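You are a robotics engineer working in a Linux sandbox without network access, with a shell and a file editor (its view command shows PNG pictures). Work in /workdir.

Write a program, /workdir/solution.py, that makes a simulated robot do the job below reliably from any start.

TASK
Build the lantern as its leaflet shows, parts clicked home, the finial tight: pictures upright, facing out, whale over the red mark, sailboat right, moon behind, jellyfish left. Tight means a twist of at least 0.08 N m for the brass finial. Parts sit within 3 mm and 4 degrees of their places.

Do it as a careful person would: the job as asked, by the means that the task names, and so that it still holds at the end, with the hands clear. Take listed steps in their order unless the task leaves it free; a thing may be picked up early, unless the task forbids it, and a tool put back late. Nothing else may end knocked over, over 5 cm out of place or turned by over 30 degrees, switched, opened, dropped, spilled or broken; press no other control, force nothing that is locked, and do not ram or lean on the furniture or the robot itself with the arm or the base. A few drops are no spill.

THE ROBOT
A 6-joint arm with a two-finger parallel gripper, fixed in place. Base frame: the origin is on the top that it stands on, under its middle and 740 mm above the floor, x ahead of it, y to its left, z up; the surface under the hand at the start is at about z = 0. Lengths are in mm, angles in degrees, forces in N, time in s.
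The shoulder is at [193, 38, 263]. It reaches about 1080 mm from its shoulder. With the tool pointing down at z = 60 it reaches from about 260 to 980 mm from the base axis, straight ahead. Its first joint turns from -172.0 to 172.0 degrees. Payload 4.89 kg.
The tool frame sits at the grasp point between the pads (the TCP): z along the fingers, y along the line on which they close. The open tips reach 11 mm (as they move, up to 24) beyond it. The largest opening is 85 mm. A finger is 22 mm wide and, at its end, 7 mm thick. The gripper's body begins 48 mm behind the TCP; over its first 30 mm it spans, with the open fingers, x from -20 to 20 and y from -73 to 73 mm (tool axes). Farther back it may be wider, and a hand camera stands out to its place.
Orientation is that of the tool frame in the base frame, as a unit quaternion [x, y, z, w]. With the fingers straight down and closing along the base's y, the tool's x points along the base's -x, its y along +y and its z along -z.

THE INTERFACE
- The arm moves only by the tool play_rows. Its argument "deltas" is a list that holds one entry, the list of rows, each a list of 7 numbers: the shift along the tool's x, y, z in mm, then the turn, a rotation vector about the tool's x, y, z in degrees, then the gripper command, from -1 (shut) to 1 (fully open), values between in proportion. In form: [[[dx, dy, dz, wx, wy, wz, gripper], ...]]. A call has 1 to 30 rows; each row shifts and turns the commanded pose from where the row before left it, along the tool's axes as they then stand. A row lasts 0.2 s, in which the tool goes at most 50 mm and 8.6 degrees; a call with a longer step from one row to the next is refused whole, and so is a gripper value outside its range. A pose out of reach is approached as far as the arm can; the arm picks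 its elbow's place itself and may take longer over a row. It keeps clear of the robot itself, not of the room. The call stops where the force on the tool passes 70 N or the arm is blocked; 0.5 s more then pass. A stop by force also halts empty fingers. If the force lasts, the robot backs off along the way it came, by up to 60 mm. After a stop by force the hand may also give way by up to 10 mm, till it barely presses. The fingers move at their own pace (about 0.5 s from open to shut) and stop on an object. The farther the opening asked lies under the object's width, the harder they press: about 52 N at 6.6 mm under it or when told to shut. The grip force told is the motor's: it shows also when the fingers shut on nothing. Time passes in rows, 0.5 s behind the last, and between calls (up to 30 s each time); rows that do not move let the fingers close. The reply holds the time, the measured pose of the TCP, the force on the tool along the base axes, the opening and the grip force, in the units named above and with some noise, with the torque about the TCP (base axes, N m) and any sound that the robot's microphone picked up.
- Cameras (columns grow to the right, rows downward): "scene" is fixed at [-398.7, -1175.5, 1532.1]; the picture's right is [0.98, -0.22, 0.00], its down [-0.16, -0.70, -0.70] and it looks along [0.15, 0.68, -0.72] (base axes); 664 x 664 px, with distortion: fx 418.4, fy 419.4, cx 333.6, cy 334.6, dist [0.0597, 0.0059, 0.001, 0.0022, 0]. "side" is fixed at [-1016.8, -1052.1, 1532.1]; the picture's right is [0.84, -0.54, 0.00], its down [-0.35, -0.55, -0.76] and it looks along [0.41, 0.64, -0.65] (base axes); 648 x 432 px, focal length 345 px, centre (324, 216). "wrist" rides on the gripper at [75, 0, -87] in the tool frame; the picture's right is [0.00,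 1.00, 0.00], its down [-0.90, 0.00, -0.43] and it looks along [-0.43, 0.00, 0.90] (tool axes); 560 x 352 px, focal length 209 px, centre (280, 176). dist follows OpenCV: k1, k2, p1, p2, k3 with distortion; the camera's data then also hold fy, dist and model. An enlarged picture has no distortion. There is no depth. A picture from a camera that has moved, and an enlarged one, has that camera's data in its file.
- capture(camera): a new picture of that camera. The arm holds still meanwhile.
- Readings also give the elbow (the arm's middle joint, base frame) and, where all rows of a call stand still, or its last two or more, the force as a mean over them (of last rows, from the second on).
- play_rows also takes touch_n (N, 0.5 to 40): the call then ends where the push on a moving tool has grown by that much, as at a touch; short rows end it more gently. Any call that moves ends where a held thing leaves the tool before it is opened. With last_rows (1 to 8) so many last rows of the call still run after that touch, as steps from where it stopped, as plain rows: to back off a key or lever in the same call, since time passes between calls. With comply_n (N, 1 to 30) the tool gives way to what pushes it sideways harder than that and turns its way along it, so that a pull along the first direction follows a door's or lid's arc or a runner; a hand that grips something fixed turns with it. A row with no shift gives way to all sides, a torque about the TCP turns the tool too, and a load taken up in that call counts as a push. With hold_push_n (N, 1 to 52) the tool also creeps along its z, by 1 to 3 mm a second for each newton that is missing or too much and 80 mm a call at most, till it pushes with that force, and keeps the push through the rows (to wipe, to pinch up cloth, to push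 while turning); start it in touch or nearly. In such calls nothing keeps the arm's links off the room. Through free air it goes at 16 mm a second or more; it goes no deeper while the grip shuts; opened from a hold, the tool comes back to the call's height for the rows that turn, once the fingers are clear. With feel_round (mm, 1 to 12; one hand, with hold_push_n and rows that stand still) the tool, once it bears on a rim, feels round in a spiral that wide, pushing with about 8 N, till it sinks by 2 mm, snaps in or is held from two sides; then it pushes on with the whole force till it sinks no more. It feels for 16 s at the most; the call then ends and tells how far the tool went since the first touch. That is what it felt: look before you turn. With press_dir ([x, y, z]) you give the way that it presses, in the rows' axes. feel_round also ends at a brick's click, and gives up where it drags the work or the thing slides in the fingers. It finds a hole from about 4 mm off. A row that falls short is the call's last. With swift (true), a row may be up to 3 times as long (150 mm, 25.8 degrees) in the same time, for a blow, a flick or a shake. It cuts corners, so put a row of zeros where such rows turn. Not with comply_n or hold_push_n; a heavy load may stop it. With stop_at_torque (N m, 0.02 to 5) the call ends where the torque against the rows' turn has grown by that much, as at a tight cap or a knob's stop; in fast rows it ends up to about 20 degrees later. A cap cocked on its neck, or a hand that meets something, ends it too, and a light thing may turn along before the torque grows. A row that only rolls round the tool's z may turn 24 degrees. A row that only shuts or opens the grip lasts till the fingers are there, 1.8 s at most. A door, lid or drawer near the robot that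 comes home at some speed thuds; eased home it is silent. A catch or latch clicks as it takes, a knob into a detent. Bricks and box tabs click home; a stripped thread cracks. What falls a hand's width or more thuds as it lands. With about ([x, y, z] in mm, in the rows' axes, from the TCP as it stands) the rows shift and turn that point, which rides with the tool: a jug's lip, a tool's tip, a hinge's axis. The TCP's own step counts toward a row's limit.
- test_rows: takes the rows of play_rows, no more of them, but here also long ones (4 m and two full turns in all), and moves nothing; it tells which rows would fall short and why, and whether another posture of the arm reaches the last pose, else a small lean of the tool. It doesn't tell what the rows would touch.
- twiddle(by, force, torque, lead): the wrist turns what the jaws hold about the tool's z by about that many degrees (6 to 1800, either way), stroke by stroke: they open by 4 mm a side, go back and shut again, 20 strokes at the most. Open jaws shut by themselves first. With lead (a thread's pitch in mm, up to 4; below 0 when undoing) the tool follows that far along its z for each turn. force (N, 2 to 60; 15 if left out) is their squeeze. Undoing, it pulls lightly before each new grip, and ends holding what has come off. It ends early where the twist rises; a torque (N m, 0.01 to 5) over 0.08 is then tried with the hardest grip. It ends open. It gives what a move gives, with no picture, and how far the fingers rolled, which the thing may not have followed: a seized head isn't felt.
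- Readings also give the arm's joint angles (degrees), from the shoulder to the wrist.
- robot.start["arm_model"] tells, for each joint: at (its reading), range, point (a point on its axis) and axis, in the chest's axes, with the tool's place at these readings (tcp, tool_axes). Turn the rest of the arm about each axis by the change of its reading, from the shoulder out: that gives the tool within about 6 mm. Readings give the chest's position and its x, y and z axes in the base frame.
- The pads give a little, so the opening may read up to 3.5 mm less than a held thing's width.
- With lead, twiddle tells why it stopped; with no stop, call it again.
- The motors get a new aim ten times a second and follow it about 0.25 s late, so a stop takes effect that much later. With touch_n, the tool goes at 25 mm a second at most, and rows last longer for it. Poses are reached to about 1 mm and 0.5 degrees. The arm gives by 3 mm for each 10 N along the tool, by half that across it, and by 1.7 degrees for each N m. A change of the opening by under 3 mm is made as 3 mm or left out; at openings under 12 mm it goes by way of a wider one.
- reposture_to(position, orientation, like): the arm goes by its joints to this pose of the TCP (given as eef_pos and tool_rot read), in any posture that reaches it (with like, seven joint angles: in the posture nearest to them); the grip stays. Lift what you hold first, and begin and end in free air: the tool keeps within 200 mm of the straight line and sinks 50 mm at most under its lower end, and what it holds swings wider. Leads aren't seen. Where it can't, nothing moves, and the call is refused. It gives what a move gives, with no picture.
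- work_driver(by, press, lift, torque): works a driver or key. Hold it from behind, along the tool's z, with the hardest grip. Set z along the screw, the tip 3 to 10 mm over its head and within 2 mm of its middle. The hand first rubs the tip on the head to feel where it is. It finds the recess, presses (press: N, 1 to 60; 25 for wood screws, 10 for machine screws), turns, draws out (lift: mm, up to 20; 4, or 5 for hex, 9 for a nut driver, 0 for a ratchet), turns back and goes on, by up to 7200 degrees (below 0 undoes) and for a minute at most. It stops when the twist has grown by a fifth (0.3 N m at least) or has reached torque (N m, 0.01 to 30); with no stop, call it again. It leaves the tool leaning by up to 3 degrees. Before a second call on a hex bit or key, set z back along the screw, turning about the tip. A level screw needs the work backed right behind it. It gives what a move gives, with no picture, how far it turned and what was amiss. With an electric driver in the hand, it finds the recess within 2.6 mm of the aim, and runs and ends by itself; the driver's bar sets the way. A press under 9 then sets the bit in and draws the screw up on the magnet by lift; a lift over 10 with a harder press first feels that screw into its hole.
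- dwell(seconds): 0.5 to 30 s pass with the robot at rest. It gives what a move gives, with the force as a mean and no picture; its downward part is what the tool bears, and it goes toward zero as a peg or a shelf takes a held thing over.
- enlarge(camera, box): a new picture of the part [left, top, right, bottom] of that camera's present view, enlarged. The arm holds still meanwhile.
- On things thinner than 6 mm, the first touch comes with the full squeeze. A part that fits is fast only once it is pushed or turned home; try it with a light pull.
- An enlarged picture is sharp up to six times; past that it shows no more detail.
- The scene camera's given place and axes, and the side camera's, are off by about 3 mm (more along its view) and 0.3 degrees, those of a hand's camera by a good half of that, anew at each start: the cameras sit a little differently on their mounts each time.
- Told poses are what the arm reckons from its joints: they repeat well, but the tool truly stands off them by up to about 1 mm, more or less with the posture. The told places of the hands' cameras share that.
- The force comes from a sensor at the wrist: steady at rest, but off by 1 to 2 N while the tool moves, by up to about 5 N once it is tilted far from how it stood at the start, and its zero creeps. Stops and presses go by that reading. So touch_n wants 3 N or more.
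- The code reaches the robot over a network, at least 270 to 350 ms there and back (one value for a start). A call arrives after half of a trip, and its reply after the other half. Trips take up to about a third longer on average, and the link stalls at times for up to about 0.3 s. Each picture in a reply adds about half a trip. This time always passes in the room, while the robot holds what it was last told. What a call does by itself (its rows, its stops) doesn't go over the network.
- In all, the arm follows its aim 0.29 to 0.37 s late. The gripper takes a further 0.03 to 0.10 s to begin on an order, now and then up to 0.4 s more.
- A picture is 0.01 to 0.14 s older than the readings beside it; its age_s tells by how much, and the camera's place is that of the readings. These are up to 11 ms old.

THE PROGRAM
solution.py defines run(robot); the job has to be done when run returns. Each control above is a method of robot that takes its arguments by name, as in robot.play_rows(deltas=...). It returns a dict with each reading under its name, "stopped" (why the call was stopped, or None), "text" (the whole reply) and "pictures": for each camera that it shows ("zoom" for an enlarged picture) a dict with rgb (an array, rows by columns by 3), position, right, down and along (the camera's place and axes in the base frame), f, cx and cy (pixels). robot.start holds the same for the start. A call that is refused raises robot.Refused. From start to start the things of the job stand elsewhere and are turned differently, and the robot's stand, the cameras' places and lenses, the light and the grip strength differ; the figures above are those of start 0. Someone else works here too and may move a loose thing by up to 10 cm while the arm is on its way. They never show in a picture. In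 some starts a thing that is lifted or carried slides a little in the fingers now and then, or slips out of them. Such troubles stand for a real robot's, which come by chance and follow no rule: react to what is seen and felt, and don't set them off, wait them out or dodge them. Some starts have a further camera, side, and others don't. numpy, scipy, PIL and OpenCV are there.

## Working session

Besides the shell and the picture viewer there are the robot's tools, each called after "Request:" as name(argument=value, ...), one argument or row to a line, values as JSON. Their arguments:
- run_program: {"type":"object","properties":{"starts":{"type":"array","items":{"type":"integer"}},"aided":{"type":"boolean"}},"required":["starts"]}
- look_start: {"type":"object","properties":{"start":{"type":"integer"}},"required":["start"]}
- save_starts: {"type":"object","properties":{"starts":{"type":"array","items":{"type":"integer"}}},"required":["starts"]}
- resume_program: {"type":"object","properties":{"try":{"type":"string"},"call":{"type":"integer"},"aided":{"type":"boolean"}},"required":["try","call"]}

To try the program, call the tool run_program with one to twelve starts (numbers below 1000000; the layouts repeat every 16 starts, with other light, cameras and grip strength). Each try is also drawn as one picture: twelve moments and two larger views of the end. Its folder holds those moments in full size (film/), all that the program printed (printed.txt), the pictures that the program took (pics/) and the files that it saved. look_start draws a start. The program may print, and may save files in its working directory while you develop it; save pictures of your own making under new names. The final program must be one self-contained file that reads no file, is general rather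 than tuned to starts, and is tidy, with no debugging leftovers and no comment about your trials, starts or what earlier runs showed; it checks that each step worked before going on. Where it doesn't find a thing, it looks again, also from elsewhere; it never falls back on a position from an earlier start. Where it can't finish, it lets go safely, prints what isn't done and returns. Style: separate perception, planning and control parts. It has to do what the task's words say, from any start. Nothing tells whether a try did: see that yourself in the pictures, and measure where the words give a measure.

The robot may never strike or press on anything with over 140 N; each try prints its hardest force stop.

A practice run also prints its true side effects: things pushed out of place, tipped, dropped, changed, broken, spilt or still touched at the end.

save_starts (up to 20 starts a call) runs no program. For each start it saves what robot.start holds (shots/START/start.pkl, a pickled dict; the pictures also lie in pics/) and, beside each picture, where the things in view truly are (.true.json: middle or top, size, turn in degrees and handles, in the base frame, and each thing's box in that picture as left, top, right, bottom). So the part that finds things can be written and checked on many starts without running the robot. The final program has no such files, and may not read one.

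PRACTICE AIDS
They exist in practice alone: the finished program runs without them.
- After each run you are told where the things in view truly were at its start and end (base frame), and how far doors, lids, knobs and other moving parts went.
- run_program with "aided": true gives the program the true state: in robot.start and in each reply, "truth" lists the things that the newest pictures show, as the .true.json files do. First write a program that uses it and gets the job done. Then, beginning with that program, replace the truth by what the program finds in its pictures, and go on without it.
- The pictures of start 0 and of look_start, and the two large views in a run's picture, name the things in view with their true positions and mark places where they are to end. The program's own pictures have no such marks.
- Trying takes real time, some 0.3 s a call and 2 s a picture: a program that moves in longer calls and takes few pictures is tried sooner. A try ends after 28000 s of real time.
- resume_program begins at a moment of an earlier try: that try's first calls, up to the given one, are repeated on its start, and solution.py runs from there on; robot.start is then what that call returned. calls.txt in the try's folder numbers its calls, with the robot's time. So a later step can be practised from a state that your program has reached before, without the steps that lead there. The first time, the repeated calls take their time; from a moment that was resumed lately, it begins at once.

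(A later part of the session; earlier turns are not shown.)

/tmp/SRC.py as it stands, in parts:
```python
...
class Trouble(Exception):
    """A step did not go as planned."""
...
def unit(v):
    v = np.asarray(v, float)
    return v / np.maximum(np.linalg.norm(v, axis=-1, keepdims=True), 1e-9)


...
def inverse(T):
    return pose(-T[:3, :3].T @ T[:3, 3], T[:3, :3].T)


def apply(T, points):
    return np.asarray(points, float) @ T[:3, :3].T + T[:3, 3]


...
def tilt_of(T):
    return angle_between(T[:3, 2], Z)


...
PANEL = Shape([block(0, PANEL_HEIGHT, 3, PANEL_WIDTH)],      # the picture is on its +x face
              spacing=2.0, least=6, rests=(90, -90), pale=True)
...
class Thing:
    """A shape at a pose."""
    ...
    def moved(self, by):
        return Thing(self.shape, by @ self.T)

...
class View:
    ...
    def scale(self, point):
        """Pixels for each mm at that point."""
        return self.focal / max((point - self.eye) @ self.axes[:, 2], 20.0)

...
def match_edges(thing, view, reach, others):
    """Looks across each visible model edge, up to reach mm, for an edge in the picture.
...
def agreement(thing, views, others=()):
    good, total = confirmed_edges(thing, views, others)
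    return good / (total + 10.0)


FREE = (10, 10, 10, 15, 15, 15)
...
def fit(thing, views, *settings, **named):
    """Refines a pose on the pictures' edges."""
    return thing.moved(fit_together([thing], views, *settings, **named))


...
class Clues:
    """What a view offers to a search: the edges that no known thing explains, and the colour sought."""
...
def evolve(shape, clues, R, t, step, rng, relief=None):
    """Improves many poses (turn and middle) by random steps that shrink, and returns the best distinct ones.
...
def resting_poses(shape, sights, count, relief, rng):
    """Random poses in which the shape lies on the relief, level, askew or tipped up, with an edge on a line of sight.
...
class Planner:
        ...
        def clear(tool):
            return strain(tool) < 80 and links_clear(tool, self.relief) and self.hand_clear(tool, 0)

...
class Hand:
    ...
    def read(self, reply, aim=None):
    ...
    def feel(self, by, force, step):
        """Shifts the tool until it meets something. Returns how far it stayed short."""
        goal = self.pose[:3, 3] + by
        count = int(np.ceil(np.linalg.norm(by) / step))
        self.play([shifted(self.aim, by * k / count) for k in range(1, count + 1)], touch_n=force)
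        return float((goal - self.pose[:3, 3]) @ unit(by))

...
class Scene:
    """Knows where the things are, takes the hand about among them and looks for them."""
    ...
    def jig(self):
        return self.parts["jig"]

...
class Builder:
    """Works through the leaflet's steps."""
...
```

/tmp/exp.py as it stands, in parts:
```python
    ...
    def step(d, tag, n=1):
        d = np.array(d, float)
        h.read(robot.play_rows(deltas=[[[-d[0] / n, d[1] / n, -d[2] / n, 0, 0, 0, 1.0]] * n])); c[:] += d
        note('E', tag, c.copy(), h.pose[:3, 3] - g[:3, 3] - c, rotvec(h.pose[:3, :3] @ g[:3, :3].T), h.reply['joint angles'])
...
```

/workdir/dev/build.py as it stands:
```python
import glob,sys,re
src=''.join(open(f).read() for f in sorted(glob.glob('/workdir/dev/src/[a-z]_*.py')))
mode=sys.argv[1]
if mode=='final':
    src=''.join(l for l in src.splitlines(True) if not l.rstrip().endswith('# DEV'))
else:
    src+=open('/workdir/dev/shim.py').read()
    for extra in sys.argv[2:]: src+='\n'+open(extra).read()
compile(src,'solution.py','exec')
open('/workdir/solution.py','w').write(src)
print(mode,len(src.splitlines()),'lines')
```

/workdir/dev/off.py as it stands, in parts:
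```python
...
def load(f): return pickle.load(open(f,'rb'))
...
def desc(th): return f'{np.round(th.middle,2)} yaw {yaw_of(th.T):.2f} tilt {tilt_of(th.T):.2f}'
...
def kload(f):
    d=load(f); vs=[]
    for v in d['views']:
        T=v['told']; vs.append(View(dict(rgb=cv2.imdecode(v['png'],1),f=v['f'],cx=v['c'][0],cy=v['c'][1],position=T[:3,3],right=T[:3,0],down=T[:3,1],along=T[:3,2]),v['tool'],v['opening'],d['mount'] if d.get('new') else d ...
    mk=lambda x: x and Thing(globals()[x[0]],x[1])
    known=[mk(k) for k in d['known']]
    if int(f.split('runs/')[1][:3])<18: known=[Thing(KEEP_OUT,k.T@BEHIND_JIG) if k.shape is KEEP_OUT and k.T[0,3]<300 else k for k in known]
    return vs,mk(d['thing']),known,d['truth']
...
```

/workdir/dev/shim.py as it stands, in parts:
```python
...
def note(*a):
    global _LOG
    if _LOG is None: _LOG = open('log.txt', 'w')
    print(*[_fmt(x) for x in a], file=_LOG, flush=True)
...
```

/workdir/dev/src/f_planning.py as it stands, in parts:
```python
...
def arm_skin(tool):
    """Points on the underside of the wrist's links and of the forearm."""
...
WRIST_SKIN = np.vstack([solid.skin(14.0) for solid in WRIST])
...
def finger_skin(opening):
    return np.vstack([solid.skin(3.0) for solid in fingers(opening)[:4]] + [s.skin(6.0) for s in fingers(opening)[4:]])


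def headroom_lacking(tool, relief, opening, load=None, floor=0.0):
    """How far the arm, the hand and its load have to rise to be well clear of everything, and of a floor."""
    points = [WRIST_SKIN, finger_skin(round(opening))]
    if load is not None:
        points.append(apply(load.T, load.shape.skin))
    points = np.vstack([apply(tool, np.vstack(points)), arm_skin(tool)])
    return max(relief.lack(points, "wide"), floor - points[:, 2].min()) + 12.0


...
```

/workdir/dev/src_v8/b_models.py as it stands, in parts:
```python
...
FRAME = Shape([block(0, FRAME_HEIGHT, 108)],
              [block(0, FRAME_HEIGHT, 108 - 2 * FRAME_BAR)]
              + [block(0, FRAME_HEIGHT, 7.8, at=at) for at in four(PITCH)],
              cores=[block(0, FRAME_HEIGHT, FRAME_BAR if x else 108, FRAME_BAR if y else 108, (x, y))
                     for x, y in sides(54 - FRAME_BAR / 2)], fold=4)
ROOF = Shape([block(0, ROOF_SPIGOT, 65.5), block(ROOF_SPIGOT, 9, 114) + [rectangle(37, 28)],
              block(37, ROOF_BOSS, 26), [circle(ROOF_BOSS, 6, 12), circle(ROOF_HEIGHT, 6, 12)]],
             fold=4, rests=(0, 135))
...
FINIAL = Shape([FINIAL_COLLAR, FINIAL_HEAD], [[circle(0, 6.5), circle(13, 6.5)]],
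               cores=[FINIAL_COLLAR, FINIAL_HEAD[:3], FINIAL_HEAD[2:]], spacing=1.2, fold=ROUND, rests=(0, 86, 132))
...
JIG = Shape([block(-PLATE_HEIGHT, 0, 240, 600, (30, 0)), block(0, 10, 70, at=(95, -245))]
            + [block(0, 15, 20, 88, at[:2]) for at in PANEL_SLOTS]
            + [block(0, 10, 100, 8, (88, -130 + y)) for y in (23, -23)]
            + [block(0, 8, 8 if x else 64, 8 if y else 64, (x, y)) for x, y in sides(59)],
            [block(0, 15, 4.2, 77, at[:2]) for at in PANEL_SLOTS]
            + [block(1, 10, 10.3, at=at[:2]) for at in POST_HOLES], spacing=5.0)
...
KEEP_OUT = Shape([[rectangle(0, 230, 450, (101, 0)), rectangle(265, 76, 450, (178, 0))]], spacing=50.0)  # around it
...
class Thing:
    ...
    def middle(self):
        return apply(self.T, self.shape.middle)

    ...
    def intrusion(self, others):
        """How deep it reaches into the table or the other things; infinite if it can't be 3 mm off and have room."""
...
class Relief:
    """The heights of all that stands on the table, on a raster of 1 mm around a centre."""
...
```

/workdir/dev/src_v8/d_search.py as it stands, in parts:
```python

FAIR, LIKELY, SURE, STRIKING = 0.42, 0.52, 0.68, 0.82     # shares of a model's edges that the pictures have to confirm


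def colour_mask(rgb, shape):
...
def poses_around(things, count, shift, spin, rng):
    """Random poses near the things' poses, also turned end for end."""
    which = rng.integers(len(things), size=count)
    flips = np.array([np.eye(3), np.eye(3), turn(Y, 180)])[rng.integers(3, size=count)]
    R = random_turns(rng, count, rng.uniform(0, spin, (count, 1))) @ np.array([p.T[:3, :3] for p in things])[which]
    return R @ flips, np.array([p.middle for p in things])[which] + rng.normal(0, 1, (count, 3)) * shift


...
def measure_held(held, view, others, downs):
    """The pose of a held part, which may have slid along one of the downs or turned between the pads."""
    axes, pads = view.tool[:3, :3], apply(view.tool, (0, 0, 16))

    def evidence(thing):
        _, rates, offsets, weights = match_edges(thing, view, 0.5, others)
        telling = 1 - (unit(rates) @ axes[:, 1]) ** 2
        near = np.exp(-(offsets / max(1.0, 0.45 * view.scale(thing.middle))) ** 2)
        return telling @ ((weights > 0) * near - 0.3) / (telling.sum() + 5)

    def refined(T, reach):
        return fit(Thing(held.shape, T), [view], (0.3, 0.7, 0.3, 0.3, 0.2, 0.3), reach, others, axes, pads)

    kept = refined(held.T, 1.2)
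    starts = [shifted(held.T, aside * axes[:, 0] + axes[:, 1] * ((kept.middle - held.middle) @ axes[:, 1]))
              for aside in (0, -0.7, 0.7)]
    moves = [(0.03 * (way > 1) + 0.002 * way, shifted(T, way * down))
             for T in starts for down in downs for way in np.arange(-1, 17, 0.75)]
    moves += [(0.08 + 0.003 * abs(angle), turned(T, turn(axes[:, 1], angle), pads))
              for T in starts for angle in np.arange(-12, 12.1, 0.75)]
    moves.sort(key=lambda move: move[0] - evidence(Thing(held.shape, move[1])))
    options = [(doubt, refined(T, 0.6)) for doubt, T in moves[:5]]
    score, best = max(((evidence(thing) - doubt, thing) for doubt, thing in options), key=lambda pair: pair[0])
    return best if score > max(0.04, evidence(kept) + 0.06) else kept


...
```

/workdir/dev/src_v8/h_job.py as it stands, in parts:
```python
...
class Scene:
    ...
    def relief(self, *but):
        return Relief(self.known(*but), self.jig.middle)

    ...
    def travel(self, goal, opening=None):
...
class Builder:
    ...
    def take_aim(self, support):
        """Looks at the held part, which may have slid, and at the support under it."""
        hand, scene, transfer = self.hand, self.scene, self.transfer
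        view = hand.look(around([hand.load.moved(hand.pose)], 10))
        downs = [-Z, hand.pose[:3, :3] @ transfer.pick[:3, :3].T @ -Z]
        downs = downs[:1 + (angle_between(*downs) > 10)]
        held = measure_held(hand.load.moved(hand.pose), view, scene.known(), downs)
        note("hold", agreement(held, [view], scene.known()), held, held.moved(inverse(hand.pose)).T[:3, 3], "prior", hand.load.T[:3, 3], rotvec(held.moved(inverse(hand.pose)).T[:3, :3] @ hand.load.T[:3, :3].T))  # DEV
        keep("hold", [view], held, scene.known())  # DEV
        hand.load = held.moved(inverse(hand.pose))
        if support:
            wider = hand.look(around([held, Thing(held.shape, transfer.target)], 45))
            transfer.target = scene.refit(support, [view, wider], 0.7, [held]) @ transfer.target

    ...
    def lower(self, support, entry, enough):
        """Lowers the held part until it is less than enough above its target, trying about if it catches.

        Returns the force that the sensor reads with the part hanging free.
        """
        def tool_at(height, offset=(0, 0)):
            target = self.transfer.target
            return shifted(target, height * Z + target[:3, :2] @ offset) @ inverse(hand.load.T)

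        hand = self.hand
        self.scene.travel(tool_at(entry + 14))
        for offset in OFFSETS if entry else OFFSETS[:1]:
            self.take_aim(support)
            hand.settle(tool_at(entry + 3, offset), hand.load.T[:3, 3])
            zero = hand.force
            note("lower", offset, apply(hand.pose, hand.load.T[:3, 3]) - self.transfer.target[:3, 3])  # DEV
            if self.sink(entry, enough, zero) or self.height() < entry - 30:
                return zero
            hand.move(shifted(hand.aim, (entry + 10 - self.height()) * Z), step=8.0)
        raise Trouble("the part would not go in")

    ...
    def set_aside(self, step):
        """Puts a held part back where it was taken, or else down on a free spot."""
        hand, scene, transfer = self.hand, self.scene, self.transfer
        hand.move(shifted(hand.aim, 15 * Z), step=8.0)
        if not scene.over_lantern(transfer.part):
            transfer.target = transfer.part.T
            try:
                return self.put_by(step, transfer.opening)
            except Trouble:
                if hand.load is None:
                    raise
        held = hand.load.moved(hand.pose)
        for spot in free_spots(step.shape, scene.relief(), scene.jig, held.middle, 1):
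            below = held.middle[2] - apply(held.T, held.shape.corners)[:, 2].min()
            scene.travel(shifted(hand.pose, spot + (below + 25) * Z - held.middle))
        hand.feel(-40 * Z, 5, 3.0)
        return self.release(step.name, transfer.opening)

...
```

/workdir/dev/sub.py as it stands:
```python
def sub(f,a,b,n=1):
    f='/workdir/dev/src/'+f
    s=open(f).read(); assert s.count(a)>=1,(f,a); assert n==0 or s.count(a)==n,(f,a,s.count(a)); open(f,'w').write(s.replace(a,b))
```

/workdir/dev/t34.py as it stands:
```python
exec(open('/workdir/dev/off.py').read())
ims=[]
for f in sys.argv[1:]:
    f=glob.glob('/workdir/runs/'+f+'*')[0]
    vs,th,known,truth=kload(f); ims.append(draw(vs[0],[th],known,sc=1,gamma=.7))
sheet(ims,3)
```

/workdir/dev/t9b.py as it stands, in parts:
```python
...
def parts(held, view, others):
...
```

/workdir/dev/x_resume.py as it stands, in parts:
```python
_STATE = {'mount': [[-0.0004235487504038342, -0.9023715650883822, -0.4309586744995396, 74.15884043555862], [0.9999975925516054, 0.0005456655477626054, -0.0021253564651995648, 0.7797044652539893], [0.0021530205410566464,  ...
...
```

```bash
cd /workdir/dev; cat > t35.py <<'E'
exec(open('/workdir/dev/off.py').read())
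def evidence(thing,view,others):
    axes=view.tool[:3,:3]
    _, rates, offsets, weights = match_edges(thing, view, 0.5, others)
    telling = 1 - (unit(rates) @ axes[:, 1]) ** 2
    near = np.exp(-(offsets / max(1.0, 0.45 * view.scale(thing.middle))) ** 2)
    return telling @ ((weights > 0) * near - 0.3) / (telling.sum() + 5)
R=[]
for f in sorted(glob.glob('/workdir/runs/0*/k*_hold.pkl')):
    if int(f.split('runs/')[1][:3])<19: continue
    d=load(f)
    if d['thing'][0]!='PANEL': continue
    vs,th,known,truth=kload(f); v=vs[0]
    ts=[t for t in truth or [] if 'panel' in t['name']]
    e=min(np.linalg.norm(th.middle-t['centre']) for t in ts) if ts else -1
    R.append((evidence(th,v,known),agreement(th,[v],known),e,v.opening,f[14:32]))
R.sort(); print(len(R))
face=[r for r in R if r[3]<10]; edge=[r for r in R if r[3]>10]
for r in face[:14]: print('%.2f agr %.2f err %.1f open %.0f %s'%r)
print('face quantiles',np.quantile([r[0] for r in face],[.1,.25,.5]).round(2),len(face))
print('others with error >3:',[('%.2f'%r[0],round(r[2]),r[4]) for r in face[14:] if r[2]>3])
for r in edge[:4]: print('edge %.2f agr %.2f err %.1f open %.0f %s'%r)
E
timeout 560 python3 t35.py
```

```text
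154
-0.11 agr 0.48 err 34.6 open 3 033_start125/k041_
0.12 agr 0.75 err 0.9 open 3 019_start103/k034_
0.14 agr 0.81 err 1.1 open 3 030_start114/k070_
0.18 agr 0.80 err 1.2 open 3 033_start119/k034_
0.19 agr 0.79 err 1.3 open 3 033_start120/k044_
0.20 agr 0.75 err 0.7 open 3 030_start115/k067_
0.20 agr 0.80 err 1.1 open 3 033_start119/k041_
0.21 agr 0.84 err 0.6 open 3 030_start115/k043_
0.21 agr 0.79 err 0.6 open 3 030_start118/k053_
0.21 agr 0.81 err 0.7 open 3 022_start108/k027_
0.21 agr 0.74 err 0.7 open 3 019_start105/k025_
0.22 agr 0.80 err 0.6 open 3 022_start108/k037_
0.24 agr 0.77 err 0.5 open 3 033_start120/k030_
0.24 agr 0.76 err 0.3 open 3 030_start115/k094_
face quantiles [0.22 0.28 0.35] 103
others with error >3: []
edge -0.17 agr 0.10 err 57.4 open 72 022_start110/k043_
edge 0.21 agr 0.48 err 0.6 open 75 033_start126/k046_
edge 0.26 agr 0.72 err 0.8 open 75 022_start106/k061_
edge 0.28 agr 0.40 err 113.9 open 72 022_start109/k075_
```

```bash
cd /workdir/dev; python3 - <<'E'
exec(open('sub.py').read())
sub('d_search.py','''    """The pose of a held part, which may have slid along one of the downs or turned between the pads."""''',
'''    """The pose of a held part, which may have slid along one of the downs or turned between the pads.

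    Returns the evidence for it too, which is below zero if its telling edges are missing.
    """''')
sub('d_search.py','''for way in np.arange(-1, 17, 0.75)]''','''for way in np.arange(-1, SLIDE + 2, 0.75)]''')
sub('d_search.py','''    return best if score > max(0.04, evidence(kept) + 0.06) else kept
''','''    best = best if score > max(0.04, evidence(kept) + 0.06) else kept
    return evidence(best), best
''')
sub('d_search.py','''FAIR, LIKELY, SURE, STRIKING = 0.42, 0.52, 0.68, 0.82     # shares of a model's edges that the pictures have to confirm
''','''FAIR, LIKELY, SURE, STRIKING = 0.42, 0.52, 0.68, 0.82     # shares of a model's edges that the pictures have to confirm
SLIDE = 22.0            # how far a held part may slide in the fingers
''')
sub('f_planning.py','''    points = [WRIST_SKIN, finger_skin(round(opening))]
    if load is not None:
        points.append(apply(load.T, load.shape.skin))
    points = np.vstack([apply(tool, np.vstack(points)), arm_skin(tool)])
    return max(relief.lack(points, "wide"), floor - points[:, 2].min()) + 12.0
''','''    own = np.vstack([apply(tool, WRIST_SKIN), apply(tool, finger_skin(round(opening))), arm_skin(tool)])
    lack = max(relief.lack(own, "wide"), floor - own[:, 2].min())
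    if load is not None:
        held = apply(tool @ load.T, load.shape.skin)
        lack = max(lack, relief.lack(held, "wide") + SLIDE, floor - held[:, 2].min())
    return lack + 12.0
''')
sub('h_job.py','''        held = measure_held(hand.load.moved(hand.pose), view, scene.known(), downs)
        note("hold", agreement(held, [view], scene.known()), held,''','''        evidence, held = measure_held(hand.load.moved(hand.pose), view, scene.known(), downs)
        note("evidence", self.moving.name, evidence)  # DEV
        note("hold", agreement(held, [view], scene.known()), held,''')
sub('h_job.py','''        hand.load = held.moved(inverse(hand.pose))
        if support:''','''        if evidence < 0 and held.shape is PANEL:
            raise Trouble("the panel has swung round in the fingers")
        hand.load = held.moved(inverse(hand.pose))
        if support:''')
sub('h_job.py','''        self.scene.travel(tool_at(entry + 14))
''','''        self.scene.travel(tool_at(entry + 12 + SLIDE))
''')
sub('h_job.py','''spot + (below + 25) * Z - held.middle))
        hand.feel(-40 * Z, 5, 3.0)''','''spot + (below + 20 + SLIDE) * Z - held.middle))
        hand.feel(-80 * Z, 5, 3.0)''')
E
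cd ../runs; python3 - <<'E'
import glob,re,collections
C=collections.Counter(); n=0
for f in sorted(glob.glob('0*/log.txt')):
    if int(f[:3])<17: continue
    inj=False
    for l in open(f):
        if l.startswith('INJECTED DROP'): inj=True
        if l.startswith('pick'): inj=False
        if l.startswith('DROPPED') and not inj: C[re.sub(r'(whale|moon|sailboat|jellyfish) | \d','',l[8:l.index('[')].strip())]+=1
print(C)
E
for r in 122 123 124; do grep -v '^      \.' 033_start$r/log.txt | awk '/^DROPPED/{s=""} {s=s"\n"$0} END{print s}' | cut -c1-175 | head -12; ls 033_start$r/k*.pkl | tail -8 | sed 's#.*/##' | tr '\n' ' '; done
```

```text
Counter({'panel': 4, 'post': 3, 'roof': 2, 'finial': 1, 'top frame': 1})

DROPPED roof [225.9 -530.2 168.8 y179.7 t0.3]
   truth lantern roof [183.0, -632.0, 51.0] 33.00 19 # 65
search roof 0.05 [151.6 -649.6 33.8 y122.7 t135.0] 0.22 [182.1 -631.3 61.3 y122.7 t0.0] 0.22 [182.1 -631.3 61.3 y122.7 t0.0]
   truth lantern roof [183.0, -632.0, 51.0] 33.00 19 # 66
search roof 0.20 [151.0 -647.6 43.5 y119.7 t123.8] 0.19 [151.9 -647.5 43.2 y118.3 t123.9] 0.07 [153.0 -645.7 33.7 y123.1 t135.0]
   truth lantern roof [183.0, -632.0, 51.0] 33.00 19 # 67
search roof 0.11 [150.9 -621.4 39.1 y144.3 t135.0] 0.10 [151.1 -621.5 39.6 y143.7 t135.0] 0.26 [181.5 -631.0 61.2 y121.5 t0.0]
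   truth lantern roof [183.0, -632.0, 51.0] 33.00 19 # 68
search roof 0.12 [153.4 -638.2 33.8 y124.1 t135.0] 0.13 [156.9 -599.4 45.7 y126.6 t135.0] 0.13 [156.9 -599.4 45.7 y126.6 t135.0]
   truth lantern roof [183.0, -632.0, 51.0] 33.00 19 # 69
search roof 0.25 [191.1 -566.1 69.0 y-28.6 t84.3] 0.23 [191.0 -565.8 68.4 y-30.4 t85.4] 0.09 [192.6 -564.5 133.1 y-29.2 t135.0]
k062_search_roof.pkl k063_examine_roof.pkl k064_pick_roof.pkl k065_search_roof.pkl k066_search_roof.pkl k067_search_roof.pkl k068_search_roof.pkl k069_search_roof.pkl 
DROPPED top frame [246.1 -506.0 141.2 y0.3 t0.1]
   truth lantern top frame [286.0, -525.0, 85.0] -78.00 70 # 55
search top frame 0.78 [361.3 -660.3 67.1 y-82.3 t65.5] 0.87 [364.8 -657.9 61.6 y-84.7 t65.1]
examine top frame 0.04 [396.8 -651.9 98.8 y-110.2 t0.0] guess [361.3 -660.3 67.1 y-82.3 t65.5]
   truth lantern top frame [286.0, -525.0, 85.0] -78.00 70 # 56
   truth lantern top frame [286.0, -525.0, 85.0] -78.00 70 # 57
search top frame 0.36 [282.0 -506.3 81.8 y125.8 t90.0]
support base 0.72 [234.2 -489.1 18.0 y0.0 t0.0] by (-0.13 0.10 0.01)
examine top frame 0.25 [283.6 -507.7 82.2 y125.6 t92.2] guess [282.0 -506.3 81.8 y125.8 t90.0]
   truth lantern top frame [286.0, -525.0, 85.0] -78.00 70 # 58
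   truth lantern top frame [286.0, -525.0, 85.0] -78.00 70 # 59
k057_search_top_frame.pkl k058_examine_top_frame.pkl k059_search_top_frame.pkl k060_search_top_frame.pkl k061_examine_top_frame.pkl k062_examine_top_frame.pkl k063_examine_top_frame.pkl k064_search_top_frame.pkl 
DROPPED roof [229.8 -503.1 170.1 y-1.8 t0.2]
   truth lantern roof [180.0, -675.0, 33.0] -8.00 137 # 80
search roof 0.73 [179.7 -674.6 33.6 y82.6 t137.8] 0.73 [179.7 -674.6 33.6 y82.6 t137.8] 0.46 [179.9 -674.0 33.7 y82.5 t135.0]
examine roof 0.69 [180.2 -674.6 32.9 y82.1 t137.0] guess [179.7 -674.6 33.6 y82.6 t137.8]
   truth lantern roof [180.0, -675.0, 33.0] -8.00 137 # 81
STEP roof error 224.80 137.18
k074_hold.pkl k075_examine_top_frame.pkl k076_examine_roof.pkl k077_search_roof.pkl k078_examine_roof.pkl k079_pick_roof.pkl k080_search_roof.pkl k081_examine_roof.pkl 
```

```bash
cd /workdir/dev; grep -n "^def \|^class " src/d_search.py; sed -n '/^def search_table/,/^def measure_held/p' src/d_search.py | head -110; cat t30.py | cut -c1-200
```

```text
7:def colour_mask(rgb, shape):
19:def in_batches(function, R, t, *settings):
24:def distance_to(mask):
28:class Clues:
87:def random_turns(rng, count, spread):
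91:def evolve(shape, clues, R, t, step, rng, relief=None):
127:def poses_around(things, count, shift, spin, rng):
135:def resting_poses(shape, sights, count, relief, rng):
158:def ranked(candidates, views, known, relief, favoured=()):
169:def search_table(shape, views, known, jig, likely=(), near=None):
190:def search_closely(guess, views, known):
200:def measure(guess, views, known, relief, places):
215:def measure_held(held, view, others, downs):
245:def search_base(view):
264:def search_leaflet(views, known, jig):
276:def calibrate(base, views, told_mount):
def search_table(shape, views, known, jig, likely=(), near=None):
    """Looks for a loose part in the work area: anywhere, near a point, or about the likely poses."""
    def novel(thing):
        misfit = sum(c.mismatch(thing.T[None, :3, :3], thing.middle[None], slice(None), 5.0) for c in clues)
        return misfit < 0 and np.hypot(*thing.middle[:2]) > LEAST_REACH

    rng = np.random.default_rng(len(views))
    clues = [Clues(view, shape, known) for view in views]
    sights = np.vstack([c.sights(jig, near) for c in clues])
    if not len(sights):
        return []
    relief = Relief([thing for thing in known if thing.shape is not KEEP_OUT], jig.middle)
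    found = evolve(shape, clues, *resting_poses(shape, sights, 60000, relief, rng), 6.0, rng, relief)
    if len(likely):
        found += evolve(shape, clues, *poses_around(likely, 6000, (6, 6, 4), 20, rng), 5.0, rng)[:2]
    found = [other for thing in found for other in fit(thing, views, FREE, 3.0, known).lookalikes()]
    resting = [fit(thing.at_rest(relief), views, LEVEL, 2.0, known) for thing in found]
    placed = [fit(place, views, PLACED, 1.2, known) for place in likely]
    return ranked([thing for thing in found + resting + placed if novel(thing)], views, known, relief)


def search_closely(guess, views, known):
    """Poses all around the guessed one that fit the close views."""
    rng = np.random.default_rng(len(views))
    spin = 120 if guess.shape.fold == ROUND else 15
    clues = [Clues(view, guess.shape, known) for view in views]
    found = evolve(guess.shape, clues, *poses_around([guess], 15000, 5, spin, rng), 2.5, rng)
    return ([fit(thing, views, FREE, 1.0, known) for thing in found]
            + [fit(other, views, FREE, 2.0, known) for thing in found[:2] for other in thing.lookalikes()[1:]])


def measure(guess, views, known, relief, places):
    """The agreement and pose of a part near the guess. Poses in one of the places or at rest are favoured."""
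    def best(free):
        resting = [fit(thing.at_rest(relief), views, LEVEL, 2.0, known) for thing in free]
        return [*ranked(free, views, known, relief, placed + resting), (0.0, guess)][0]

    placed = [fit(place, views, leeway, 1.2, known) for place in places if place.error(guess)[0] < 15
              for leeway in (PLACED, PLACED_LOOSELY)]
    free = [fit(guess, views, FREE, 2.4, known)]
    score, part = best(free)
    if part not in placed and (score < SURE or tilt_of(part.T) > 8 or guess.shape.fold == ROUND):
        score, part = best(free + search_closely(guess, views, known))
    return score, part


def measure_held(held, view, others, downs):
# table search regression on saved searches: t30.py part k n runs...
exec(open('/workdir/dev/off.py').read())
K,N=int(sys.argv[2]),int(sys.argv[3]); ok=n=0; t0=time.time()
SH={'LED':PUCK,'post':POST,'panel':PANEL,'frame':FRAME,'roof':ROOF,'finial':FINIAL}; KEY={'LED':'puck'}
for f in sorted(sum([glob.glob(f'../runs/{p}/k*_search_*{sys.argv[1]}*.pkl') for p in sys.argv[4:]],[]))[K::N]:
    vs,part,known,tr=kload(f); nm=f.split('search_')[1][:-4]; key=[k for k in SH if k in nm][0]; shape=SH[key]
    ts=[t for t in tr or [] if KEY.get(key,key) in t['name'] and 'jig' not in t['name'] and all(k.shape is not shape or np.linalg.norm(k.middle-t['centre'])>8 for k in known)]
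    ts=[t for t in ts if any(v.inside(v.project(np.array(t['centre']))) for v in vs)]
    if not ts: continue
    jig=[k for k in known if k.shape is JIG][0]
    sc=Scene(None); sc.parts={str(i):k for i,k in enumerate(known)}; sc.parts['jig']=jig
    for m,sh in (('base',BASE),('top frame',FRAME),('roof',ROOF)):
        for k in known:
            if k.shape is sh: sc.parts[m]=k
    try: likely=sc.holders(shape)+sc.seats(shape)
    except KeyError: likely=[]
    res=search_table(shape,vs,known,jig,likely); tried=[]
    for s,p in res:
        if s>0.3 and all(p.error(o)[0]>15 for _,o in tried): tried.append((s,p))
    hit=[i for i,(s,p) in enumerate(tried) if min(np.linalg.norm(p.middle-t['centre']) for t in ts)<10]
    n+=1; ok+=hit[:1]==[0]
    if hit[:1]!=[0]: print(f[8:-4],ts[0]['centre'],ts[0]['tilt'],'rank',hit[:1],'seen in',sum(v.inside(v.project(np.array(ts[0]['centre']))) for v in vs),[(round(float(s),2),p.middle.round().tolist())
print(ok,'of',n,f'{(time.time()-t0)/max(n,1):.1f}s each')
```

```bash
cd /workdir/dev; sed -n 7,166p src/d_search.py; python3 t34.py 033_start122/k065 033_start122/k066 033_start123/k057
```

```text
def colour_mask(rgb, shape):
    """The pixels in the shape's telling colour, or None if it has none."""
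    r, g, b = np.moveaxis(cv2.GaussianBlur(rgb.astype(np.float32), (0, 0), 0.8), 2, 0)
    if shape is ROOF:
        return (g - r > 0.25 * g + 6) & (b - r > 0.15 * b + 4) & (g > 0.85 * b)
    if shape is FINIAL:
        return (r - b > 0.35 * r + 5) & (g > 0.6 * r) & (g < 1.05 * r) & (g - b > 0.27 * g)
    if shape is BASE:
        return (r - g > 0.25 * r + 10) & (b > 0.75 * g)
    return None


def in_batches(function, R, t, *settings):
    """Calls a function of many poses on a few of them at a time, to spare memory."""
    return np.hstack([function(R[i:i + 500], t[i:i + 500], *settings) for i in range(0, len(t), 500)])


def distance_to(mask):
    return cv2.distanceTransform((~mask).astype(np.uint8), cv2.DIST_L2, 3)


class Clues:
    """What a view offers to a search: the edges that no known thing explains, and the colour sought."""

    DIRECTIONS = 12

    def __init__(self, view, shape, known):
        self.view, self.shape = view, shape
        self.blind = view.cover(view.fingers, view.tool)
        explained = cv2.dilate((colour_mask(view.rgb, ROOF) & (shape is not ROOF)).astype(np.uint8), np.ones((7, 7)))
        for thing in known:
            if thing.shape in (PANEL, KEEP_OUT):
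                self.blind |= view.cover(thing.shape.solids, thing.T)
            index = view.visible(thing, [other for other in known if other is not thing])
            points, along = apply(thing.T, thing.shape.points[index]), thing.shape.tangents[index] @ thing.T[:3, :3].T
            strokes = np.stack([view.project(points + k * along) for k in (-2.5, 2.5)], 1)
            cv2.polylines(explained, list(strokes.astype(np.int32)), False, 1, 3)
        xx, yy = (view.dx ** 2).mean(2), (view.dy ** 2).mean(2)
        across = 0.5 * np.arctan2(2 * (view.dx * view.dy).mean(2), xx - yy)
        strength = np.minimum(20 * np.sqrt(xx + yy) / view.faint, 3e4)
        edges = cv2.Canny(*((strength * f(across)).astype(np.int16) for f in (np.cos, np.sin)), 22, 44, L2gradient=True)
        edges = (edges > 0) & ~self.blind & (explained == 0)
        step = np.pi / self.DIRECTIONS
        self.to_edge = np.array([distance_to(edges & (np.abs(wrap(across - k * step, np.pi)) < step))
                                 for k in range(self.DIRECTIONS)])
        if shape.pale:
            self.blind |= view.burnt > 0
        self.weight = ~self.blind * np.where(explained, 0.3, 1.0).astype(np.float32)
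        colour = colour_mask(view.rgb, shape)
        self.marks = edges if colour is None else colour & ~self.blind
        self.to_colour = None if colour is None else distance_to(self.marks)

    def sights(self, jig, near):
        """The eye and the direction to each mark in the work area, or in its part near a point."""
        marks = np.argwhere(self.marks)[:, ::-1] + 0.5
        spots = self.view.at_height(marks, 25.0)
        local = apply(inverse(jig.T), spots)[:, :2]
        usable = np.all((local > WORK_AREA[0]) & (local < WORK_AREA[1]), axis=1)
        usable &= np.hypot(*spots[:, :2].T) > LEAST_REACH
        if near is not None:
            usable &= np.linalg.norm(spots[:, :2] - near[:2], axis=1) < 190
        return np.c_[np.tile(self.view.eye, (usable.sum(), 1)), self.view.ray(marks[usable])]

    def mismatch(self, R, t, pick, cap):
        """For many poses at once, how badly the picked edge points fit: below zero where they do."""
        view, shape = self.view, self.shape
        turns = np.swapaxes(R, 1, 2)
        points = (shape.points[pick] - shape.middle) @ turns + t[:, None]
        uv = view.project(points)
        along = view.project(points + shape.tangents[pick] @ turns) - uv
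        direction = np.round(np.arctan2(along[..., 0], -along[..., 1]) * self.DIRECTIONS / np.pi).astype(int)
        u, v = np.moveaxis(np.clip(uv, 0, view.size - 1).astype(int), 2, 0)
        pixels = cap * view.focal / np.maximum((t - view.eye) @ view.axes[:, 2], 20.0)[:, None]
        cost = np.minimum(self.to_edge[direction % self.DIRECTIONS, v, u] / pixels, 1.0)
        if self.to_colour is not None and shape is not BASE:
            cost = (cost + np.minimum(self.to_colour[v, u] / pixels, 1.0)) / 2
        facing = shape.facing(((view.eye - t)[:, None] @ R)[:, 0] + shape.middle, pick)
        return ((cost - 0.6) * (facing & view.inside(uv)) * self.weight[v, u]).mean(1)


def random_turns(rng, count, spread):
    return Rotation.from_rotvec(rng.normal(0, 1, (count, 3)) * spread, degrees=True).as_matrix()


def evolve(shape, clues, R, t, step, rng, relief=None):
    """Improves many poses (turn and middle) by random steps that shrink, and returns the best distinct ones.

    With a relief, they have to stay on it, and the results lie in different places.
    """
    def misfit(R, t, pick, cap):
        total = sum(c.mismatch(R, t, pick, cap) for c in clues)
        if relief is not None:
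            lack = relief.lack(skin @ np.swapaxes(R, 1, 2) + t[:, None], "inner")
            total += 0.02 * len(clues) * np.clip(np.abs(lack) - 5, 0, 10)
        return total

    def cost(R, t, cap, count):
        return in_batches(misfit, R, t, np.sort(rng.permutation(len(shape.points))[:count]), cap)

    skin = shape.skin[rng.permutation(len(shape.skin))[:80]] - shape.middle
    costs = cost(R, t, 2 * step, 90)
    for keep, shrink in ((300, 1), (200, 0.8), (120, 0.6), (80, 0.5), (50, 0.35), (30, 0.25), (20, 0.18), (12, 0.12),
                         (6, 0)):
        order = np.argsort(costs)
        cells = np.round(np.c_[t / (2 * step), 2.5 * R[:, :, 2]])[order]
        best = order[np.sort(np.unique(cells, axis=0, return_index=True)[1])][:1000]
        if relief is not None:
            rivals = np.tril(np.linalg.norm(t[best, None] - t[best], axis=2) < 30, -1).sum(1)
            best = best[rivals < keep / 3]
        best = best[:keep]
        if not shrink:
            return [Thing(shape, pose(t[i] - R[i] @ shape.middle, R[i])) for i in best]
        tries = 40 if keep > 100 else 70
        size = rng.uniform(0, shrink * step, (len(best) * tries, 1))
        size[::tries] = 0
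        R = random_turns(rng, len(size), np.degrees(size / max(shape.radius, 25))) @ np.repeat(R[best], tries, 0)
        t = np.repeat(t[best], tries, 0) + rng.normal(0, 1, (len(size), 3)) * size
        costs = cost(R, t, step * (0.6 + shrink), 90 if keep > 100 else 200)


def poses_around(things, count, shift, spin, rng):
    """Random poses near the things' poses, also turned end for end."""
    which = rng.integers(len(things), size=count)
    flips = np.array([np.eye(3), np.eye(3), turn(Y, 180)])[rng.integers(3, size=count)]
    R = random_turns(rng, count, rng.uniform(0, spin, (count, 1))) @ np.array([p.T[:3, :3] for p in things])[which]
    return R @ flips, np.array([p.middle for p in things])[which] + rng.normal(0, 1, (count, 3)) * shift


def resting_poses(shape, sights, count, relief, rng):
    """Random poses in which the shape lies on the relief, level, askew or tipped up, with an edge on a line of sight.

    A line of sight is an eye and a direction.
    """
    def lack(R, t):
        return relief.lack(skin @ np.swapaxes(R, 1, 2) + t[:, None], "inner")

    kind = rng.integers(3, size=(count, 1))
    rests = np.array([turn(Y, tilt) for tilt in shape.rests])[rng.integers(len(shape.rests), size=count)]
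    tips = np.array([X, Y])[rng.integers(2, size=count)] * rng.uniform(-90, 90, (count, 1)) * (kind == 1)
    R = (random_turns(rng, count, rng.uniform(0, 35, (count, 1)) * (kind == 2)) @ random_turns(rng, count, (0, 0, 360))
         @ Rotation.from_rotvec(tips, degrees=True).as_matrix() @ rests)
    edge = (R @ (shape.points[rng.integers(len(shape.points), size=count)] - shape.middle)[..., None])[..., 0]
    eye, ray = np.split(sights[rng.integers(len(sights), size=count)], 2, axis=1)
    skin = shape.skin[rng.permutation(len(shape.skin))[:60]] - shape.middle
    height = PLATE_HEIGHT - (R[:, 2] @ skin.T).min(1)
    for _ in range(2):
        t = eye + ray * ((height + edge[:, 2] - eye[:, 2]) / ray[:, 2])[:, None] - edge
        height = t[:, 2] + in_batches(lack, R, t)
    return R, np.c_[t[:, :2], height]


def ranked(candidates, views, known, relief, favoured=()):
    """The possible candidates with their agreement, the best first. The favoured ones need less evidence."""
    rated = []
    for thing in [*candidates, *favoured]:
        doubt = (0.28 if thing in favoured else 0.35) + 0.12 * max(0.0, thing.intrusion(known) - 1.2)
        if np.isfinite(doubt) and relief.lack(apply(thing.T, thing.shape.skin)) > -5:
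            good, total = confirmed_edges(thing, views, known)
            rated.append((good - doubt * total, good / (total + 10.0), thing))
    return [entry[1:] for entry in sorted(rated, key=lambda entry: -entry[0])]
```

```bash
cd /workdir/dev; grep -n "def intrusion" -A12 src/b_models.py | cut -d- -f2-; cat > t36.py <<'E'
exec(open('/workdir/dev/off.py').read())
for f,shape in (('033_start122/k065',ROOF),('033_start122/k066',ROOF),('033_start123/k057',FRAME),('033_start123/k055',FRAME)):
    vs,th,known,truth=kload(glob.glob('/workdir/runs/'+f+'*')[0]); jig=[k for k in known if k.shape is JIG][0]
    t=[t for t in truth if ('roof' if shape is ROOF else 'frame') in t['name']][0]
    rng=np.random.default_rng(0); clues=[Clues(v,shape,known) for v in vs]
    R=Rotation.random(20000,random_state=1).as_matrix(); R=R[np.abs(np.degrees(np.arccos(R[:,2,2]))-t['tilt'])<8]
    found=[fit(x,vs,FREE,3.0,known) for x in evolve(shape,clues,R,np.tile(t['centre'],(len(R),1)),4.0,rng)]
    b=max(found,key=lambda x:agreement(x,vs,known)); relief=Relief([k for k in known if k.shape is not KEEP_OUT],jig.middle)
    print(f,t['centre'],desc(b),'agr %.2f'%agreement(b,vs,known),'intr',b.intrusion(known),'lack %.1f'%relief.lack(apply(b.T,shape.skin)),[k.middle.round() for k in known if k.shape is FINIAL])
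    sights=np.vstack([c.sights(jig,None) for c in clues])
    print('   evolve:',[(x.middle.round().tolist(),round(tilt_of(x.T))) for x in evolve(shape,clues,*resting_poses(shape,sights,60000,relief,rng),6.0,rng,relief)])
E
timeout 500 python3 t36.py
```

```text
237:    def intrusion(self, others):
        """How deep it reaches into the table or the other things; infinite if it can't be 3 mm off and have room."""
        def depth(shift):
            inside = [thing.depth(points + side * shift).max(initial=0) for thing, points, side in meetings]
            return max([0.0, -skin[:, 2].min() - shift[2]] + inside)

        skin, meetings = apply(self.T, self.shape.skin), []
        for other in others:
            apart = np.linalg.norm(self.middle - other.middle) > self.shape.radius + other.shape.radius
            yielding = other.shape is KEEP_OUT or other.shape is PANEL and self.shape.fold != ROUND
            if not yielding and not apart:
                theirs = apply(other.T, other.shape.skin)
                meetings += [(other, skin[other.depth(skin) > -3], 1), (self, theirs[self.depth(theirs) > -3], -1)]
033_start122/k065 [183.0, -632.0, 51.0] [ 182.78 -631.89   51.02] yaw -147.15 tilt 19.14 agr 0.76 intr inf lack 5.1 [array([ 168., -605.,   21.])]
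   evolve: [([183.0, -632.0, 51.0], 19), ([183.0, -632.0, 51.0], 20), ([156.0, -648.0, 39.0], 120), ([144.0, -653.0, 37.0], 124), ([152.0, -590.0, 66.0], 70), ([151.0, -590.0, 66.0], 70)]
033_start122/k066 [183.0, -632.0, 51.0] [ 182.95 -631.68   51.41] yaw 122.84 tilt 19.11 agr 0.77 intr inf lack 4.7 [array([ 168., -605.,   21.])]
   evolve: [([183.0, -632.0, 52.0], 20), ([183.0, -632.0, 52.0], 20), ([164.0, -596.0, 54.0], 115), ([163.0, -592.0, 55.0], 113), ([152.0, -647.0, 42.0], 124), ([152.0, -647.0, 43.0], 124)]
033_start123/k057 [286.0, -525.0, 85.0] [ 285.95 -525.26   85.01] yaw 120.03 tilt 70.92 agr 0.83 intr 0.0 lack 63.3 [array([  68., -630.,   13.])]
   evolve: [([287.0, -529.0, 73.0], 74), ([287.0, -530.0, 73.0], 75), ([184.0, -434.0, 80.0], 84), ([184.0, -435.0, 77.0], 84), ([90.0, -632.0, 56.0], 79), ([90.0, -631.0, 55.0], 79)]
033_start123/k055 [286.0, -525.0, 85.0] [ 286.28 -525.27   84.59] yaw 120.06 tilt 70.69 agr 0.81 intr 0.0 lack 63.7 [array([  68., -630.,   13.])]
   evolve: [([368.0, -595.0, 53.0], 65), ([367.0, -596.0, 55.0], 65), ([368.0, -552.0, 54.0], 65), ([367.0, -549.0, 56.0], 65), ([367.0, -648.0, 54.0], 65), ([367.0, -648.0, 55.0], 65)]
```

```bash
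cd /workdir/dev; python3 - <<'E'
exec(open('sub.py').read())
sub('b_models.py','''yielding = other.shape is KEEP_OUT or other.shape is PANEL''','''yielding = other.shape in (KEEP_OUT, FINIAL) or other.shape is PANEL''')
sub('d_search.py','''(6, 6, 4), 20, rng), 5.0, rng)[:2]
''','''(6, 6, 4), 20, rng), 5.0, rng)[:2]
    if len(likely) and shape is FRAME:      # it may hang on a post
        found += evolve(shape, clues, *poses_around(likely, 60000, 30, 70, rng), 6.0, rng)[:3]
''')
E
export OMP_NUM_THREADS=1; (timeout 550 python3 t30.py roof 0 1 '03[03]*' > /tmp/a.txt 2>&1 &); timeout 550 python3 t30.py frame 0 1 033_start123 033_start126 030_start118 2>&1 | cut -c1-230; sleep 5; cut -c1-230 /tmp/a.txt
```

```text
18 of 18 16.0s each
11 of 11 10.9s each
```

```bash
cd /workdir/dev; python3 mkresume.py ../runs/033_start125/k040_pick_whale_panel.pkl "whale panel"; cat > x_held.py <<'E'
_locate1, _pick1, _choose1 = Scene.locate, Builder.pick, Builder.choose
def _locate_once(self, step):
    Scene.locate = _locate1
    part = self.parts[step.name] = Thing(PANEL, np.array(_STATE['thing'][1])); self.read.add(step.name); self.lost_at.clear()
    return part, []
def _choose_once(self, transfers, relief):
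    Builder.choose = _choose1
    return next(transfers)
def _pick_once(self, step, transfer, views):
    Builder.pick = _pick1
    self.transfer, self.moving = transfer, step
    self.hand.order, self.hand.width, self.hand.load = 0, transfer.width, Thing(PANEL, inverse(transfer.grip))
    del self.scene.parts[step.name]
Scene.locate, Builder.pick, Builder.choose = _locate_once, _pick_once, _choose_once
E
python3 build.py dev x_resume.py x_held.py; for r in 122 123; do t=$(awk '/^DROPPED/{getline; t=$2} END{print t}' ../runs/033_start$r/log.txt); echo $r $t; awk -v t=$t '$2>t-0.15 && $2<t+0.15' ../runs/033_start$r/calls.txt; done
```

```text
dev 2278 lines
122 1015.70
497 1015.7 s play_rows
123 938.90
459 938.9 s play_rows
```

Request:
resume_program(
  try="033_start125",
  call=333,
  aided=true,
)

```text
start 125: the program ran to its end; ended at 815 s after 44 calls; force stops 0; side effects: none; picture: runs/034_start125/film.png
truly, at the start (base frame, mm): whale panel middle [200.0, -255.0, 53.0], turned -90.0 degrees; sailboat panel middle [310.0, -365.0, 53.0], turned -90.0 degrees; moon panel middle [200.0, -365.0, 53.0], turned -90.0 degrees; jellyfish panel middle [310.0, -255.0, 53.0], turned -90.0 degrees; lantern top frame middle [323.0, -620.0, 24.0], turned -90.0 degrees; led puck middle [225.0, -605.0, 21.0], turned -90.0 degrees; grooved post middle [307.0, -712.0, 63.0], turned -90.0 degrees; grooved post middle [307.0, -758.0, 63.0], turned -90.0 degrees; grooved post middle [353.0, -712.0, 63.0], turned -90.0 degrees; grooved post middle [353.0, -758.0, 63.0], turned -90.0 degrees; lantern roof middle [210.0, -722.0, 40.0], turned -90.0 degrees; brass finial middle [165.0, -637.0, 21.0], turned 98.0 degrees; lantern leaflet middle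 [556.0, -514.0, 133.0], turned -88.0 degrees; slotted jig plate middle [265.0, -490.0, 12.0], turned -90.0 degrees; lantern base middle [235.0, -490.0, 18.0], turned -90.0 degrees
truly, at the end (base frame, mm): whale panel middle [140.0, -240.0, 14.0], turned 58.0 degrees; sailboat panel middle [310.0, -365.0, 53.0], turned -90.0 degrees; moon panel middle [200.0, -365.0, 53.0], turned -90.0 degrees; jellyfish panel middle [310.0, -255.0, 53.0], turned -90.0 degrees; lantern top frame middle [327.0, -621.0, 24.0], turned -90.0 degrees; led puck middle [235.0, -490.0, 28.0], turned -9.0 degrees; grooved post middle [193.0, -450.0, 70.0], turned -89.0 degrees; grooved post middle [194.0, -532.0, 70.0], turned -90.0 degrees; grooved post middle [275.0, -449.0, 70.0], turned -89.0 degrees; grooved post middle [276.0, -531.0, 70.0], turned -90.0 degrees; lantern roof middle [210.0, -723.0, 40.0], turned -91.0 degrees; brass finial middle [165.0, -637.0, 21.0], turned 98.0 degrees; lantern base middle [235.0, -490.0, 18.0], turned -90.0 degrees; slotted jig plate middle [265.0, -490.0, 12.0], turned -90.0 degrees
The whale panel left the fingers; looking for it.
Stopped: a move fell short: out of reach.
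Not done: whale panel, sailboat panel, moon panel, jellyfish panel, top frame, roof, finial
```

```bash
cd /workdir/runs/034_start125; cut -c1-190 log.txt | grep -v "  pic (" | tail -42
```

```text
      . 729.30 <200.8 -255.7 145.0 lean1 roll2> (0.91 -0.97 -2.33) F [-0.4, 0.2, 0.1] T [-0.08, -0.04, 0.05] o 2.80 g 52.30  
evidence whale panel -0.23
hold 0.35 [200.8 -256.3 100.0 y179.7 t0.8] (0.02 0.04 89.02) prior (0.00 0.00 89.01) (-0.05 0.00 -0.07)
   truth whale panel [201.0, -222.0, 93.0] -90.00 50 # 2
      . 735.50 <104.8 -260.4 133.2 lean1 roll-21> (-0.29 -0.98 1.68) F [0.8, -2.3, 2.4] T [-0.05, -0.16, -0.13] o 5.60 g 55.20  
      . 737.80 <104.5 -260.1 110.4 lean1 roll-21> (0.00 0.00 0.00) F [0.0, 0.6, 0.9] T [-0.1, 0.0, 0.03] o 0.00 g 44.40 stopped in row 8: the held thing left the tool; the commande 
DROPPED whale panel [104.3 -260.7 65.4 y-179.9 t0.8]
      . 739.50 <104.8 -259.8 180.6 lean1 roll-21> (0.30 0.30 0.20) F [0.3, 0.4, 0.1] T [-0.07, 0.03, 0.01] o 0.00 g 44.40  
      . 743.90 <167.4 -334.3 249.7 lean0 roll-95> (0.59 -0.03 -0.30) F [-0.3, 1.2, 0.3] T [-0.2, -0.03, 0.0] o 84.70 g 0.10  
      . 747.60 <166.9 -187.3 249.7 lean0 roll-99> (0.09 -0.26 -0.30) F [-0.6, 0.3, 0.5] T [-0.07, -0.1, 0.01] o 84.70 g 0.10  
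      . 751.30 <38.8 -260.6 250.0 lean0 roll-125> (-0.51 0.06 0.00) F [-0.1, 0.7, 0.7] T [-0.1, -0.03, 0.01] o 84.70 g 0.00  
   truth whale panel [152.0, -226.0, 16.0] 62.00 103 # 3
search whale panel 0.61 [151.0 -226.6 15.8 y143.1 t102.4] 0.60 [151.0 -226.6 15.8 y143.1 t102.4]
      . 764.60 <177.3 -225.9 157.2 lean0 roll-94> (-0.22 0.66 0.29) F [-1.1, 1.0, 0.3] T [-0.2, -0.17, 0.01] o 84.70 g 0.10  
      . 767.60 <182.5 -330.7 132.5 lean0 roll-92> (-0.20 -0.14 -0.46) F [-0.1, 1.0, 0.4] T [-0.17, 0.0, 0.01] o 84.70 g 0.10  
examine whale panel 0.73 [151.1 -226.6 16.2 y143.7 t102.3] guess [151.0 -226.6 15.8 y143.1 t102.4]
   truth whale panel [152.0, -226.0, 16.0] 62.00 103 # 4
read 0.81 whale
STEP whale panel error 271.67 157.45
carry whale panel [95.2 -490.0 1.5 y-90.0 t90.0] tool <95.2 -509.4 17.9 lean18 roll-9>
      . 777.40 <165.1 -243.2 80.7 lean9 roll-67> (0.10 -0.57 0.07) F [-0.5, 1.2, 0.4] T [-0.22, -0.08, 0.02] o 84.70 g 0.10  
pick whale panel 0.57 [151.3 -226.6 16.2 y-36.3 t102.3] tool <163.6 -235.9 36.2 lean9 roll-67> 85
   truth whale panel [152.0, -226.0, 16.0] 62.00 103 # 5
      . 780.20 <164.9 -241.1 70.1 lean9 roll-67> (0.07 -0.06 0.32) F [-0.1, 1.3, 0.8] T [-0.23, -0.03, 0.02] o 84.70 g 0.00  
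      . 782.70 <163.5 -235.4 35.4 lean9 roll-67> (-0.32 0.41 0.41) F [-0.4, 1.2, 1.0] T [-0.21, -0.09, 0.02] o 84.70 g 0.10  
      . 784.10 <163.5 -235.5 35.5 lean9 roll-67> (-0.32 0.31 0.51) F [0.0, 0.6, 0.2] T [-0.14, -0.04, 0.04] o 74.90 g 16.30  
      . 786.40 <163.6 -235.7 55.3 lean9 roll-67> (-0.22 0.11 0.31) F [0.1, 1.3, -0.2] T [-0.21, -0.02, 0.01] o 74.90 g 16.20  
      . 793.40 <95.4 -509.2 50.9 lean18 roll-10> (0.16 -0.36 -0.31) F [-0.3, 1.3, 0.5] T [-0.22, -0.06, 0.01] o 74.90 g 16.40  
evidence whale panel -0.25
hold 0.19 [95.2 -490.5 35.1 y-89.9 t90.2] (-28.82 -0.21 7.14) prior (-28.83 0.00 7.15) (-0.02 0.01 0.09)
   truth whale panel [96.0, -493.0, 23.0] 0.00 119 # 6
TROUBLE whale panel the panel has swung round in the fingers
      . 797.50 <95.4 -509.4 66.3 lean18 roll-9> (0.10 -0.42 0.21) F [0.0, 1.6, -0.2] T [-0.25, -0.02, 0.0] o 74.90 g 16.60  
      . 804.10 <163.3 -235.6 69.8 lean9 roll-67> (0.02 0.02 0.38) F [-0.4, 1.2, 0.8] T [-0.23, -0.08, 0.03] o 74.90 g 16.00  
evidence whale panel -0.27
hold 0.08 [151.1 -226.5 50.6 y-36.4 t102.0] (-28.84 0.02 7.15) prior (-28.83 0.00 7.15) (-0.00 0.00 -0.00)
   truth whale panel [158.0, -228.0, 38.0] 62.00 135 # 7
      . 807.20 <145.1 -245.2 72.8 lean9 roll-71> (0.00 0.00 0.00) F [1.0, 1.4, 0.2] T [-0.22, 0.13, 0.04] o 74.90 g 16.30   out of reach, approached as far as the arm can: row 4 (row 4: the 
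      . 808.80 <145.2 -244.7 64.7 lean9 roll-71> (0.00 0.00 0.00) F [0.1, 0.9, 1.4] T [-0.14, -0.01, 0.02] o 74.90 g 16.50   out of reach, approached as far as the arm can: row 3 (row 3: the
      . 810.10 <145.1 -244.7 64.6 lean9 roll-71> (-0.10 0.00 -0.10) F [-0.2, 0.9, 0.7] T [-0.16, -0.06, 0.03] o 84.70 g 0.00  
      . 813.80 <145.5 -243.8 339.5 lean9 roll-71> (0.30 0.90 -0.50) F [0.0, 1.1, 0.0] T [-0.2, -0.01, -0.01] o 84.70 g 0.10  
      . 815.00 <145.5 -243.9 339.5 lean9 roll-70> (0.30 0.80 -0.50) F [-0.1, 1.1, -0.2] T [-0.19, -0.02, 0.0] o 84.70 g 0.00  
```

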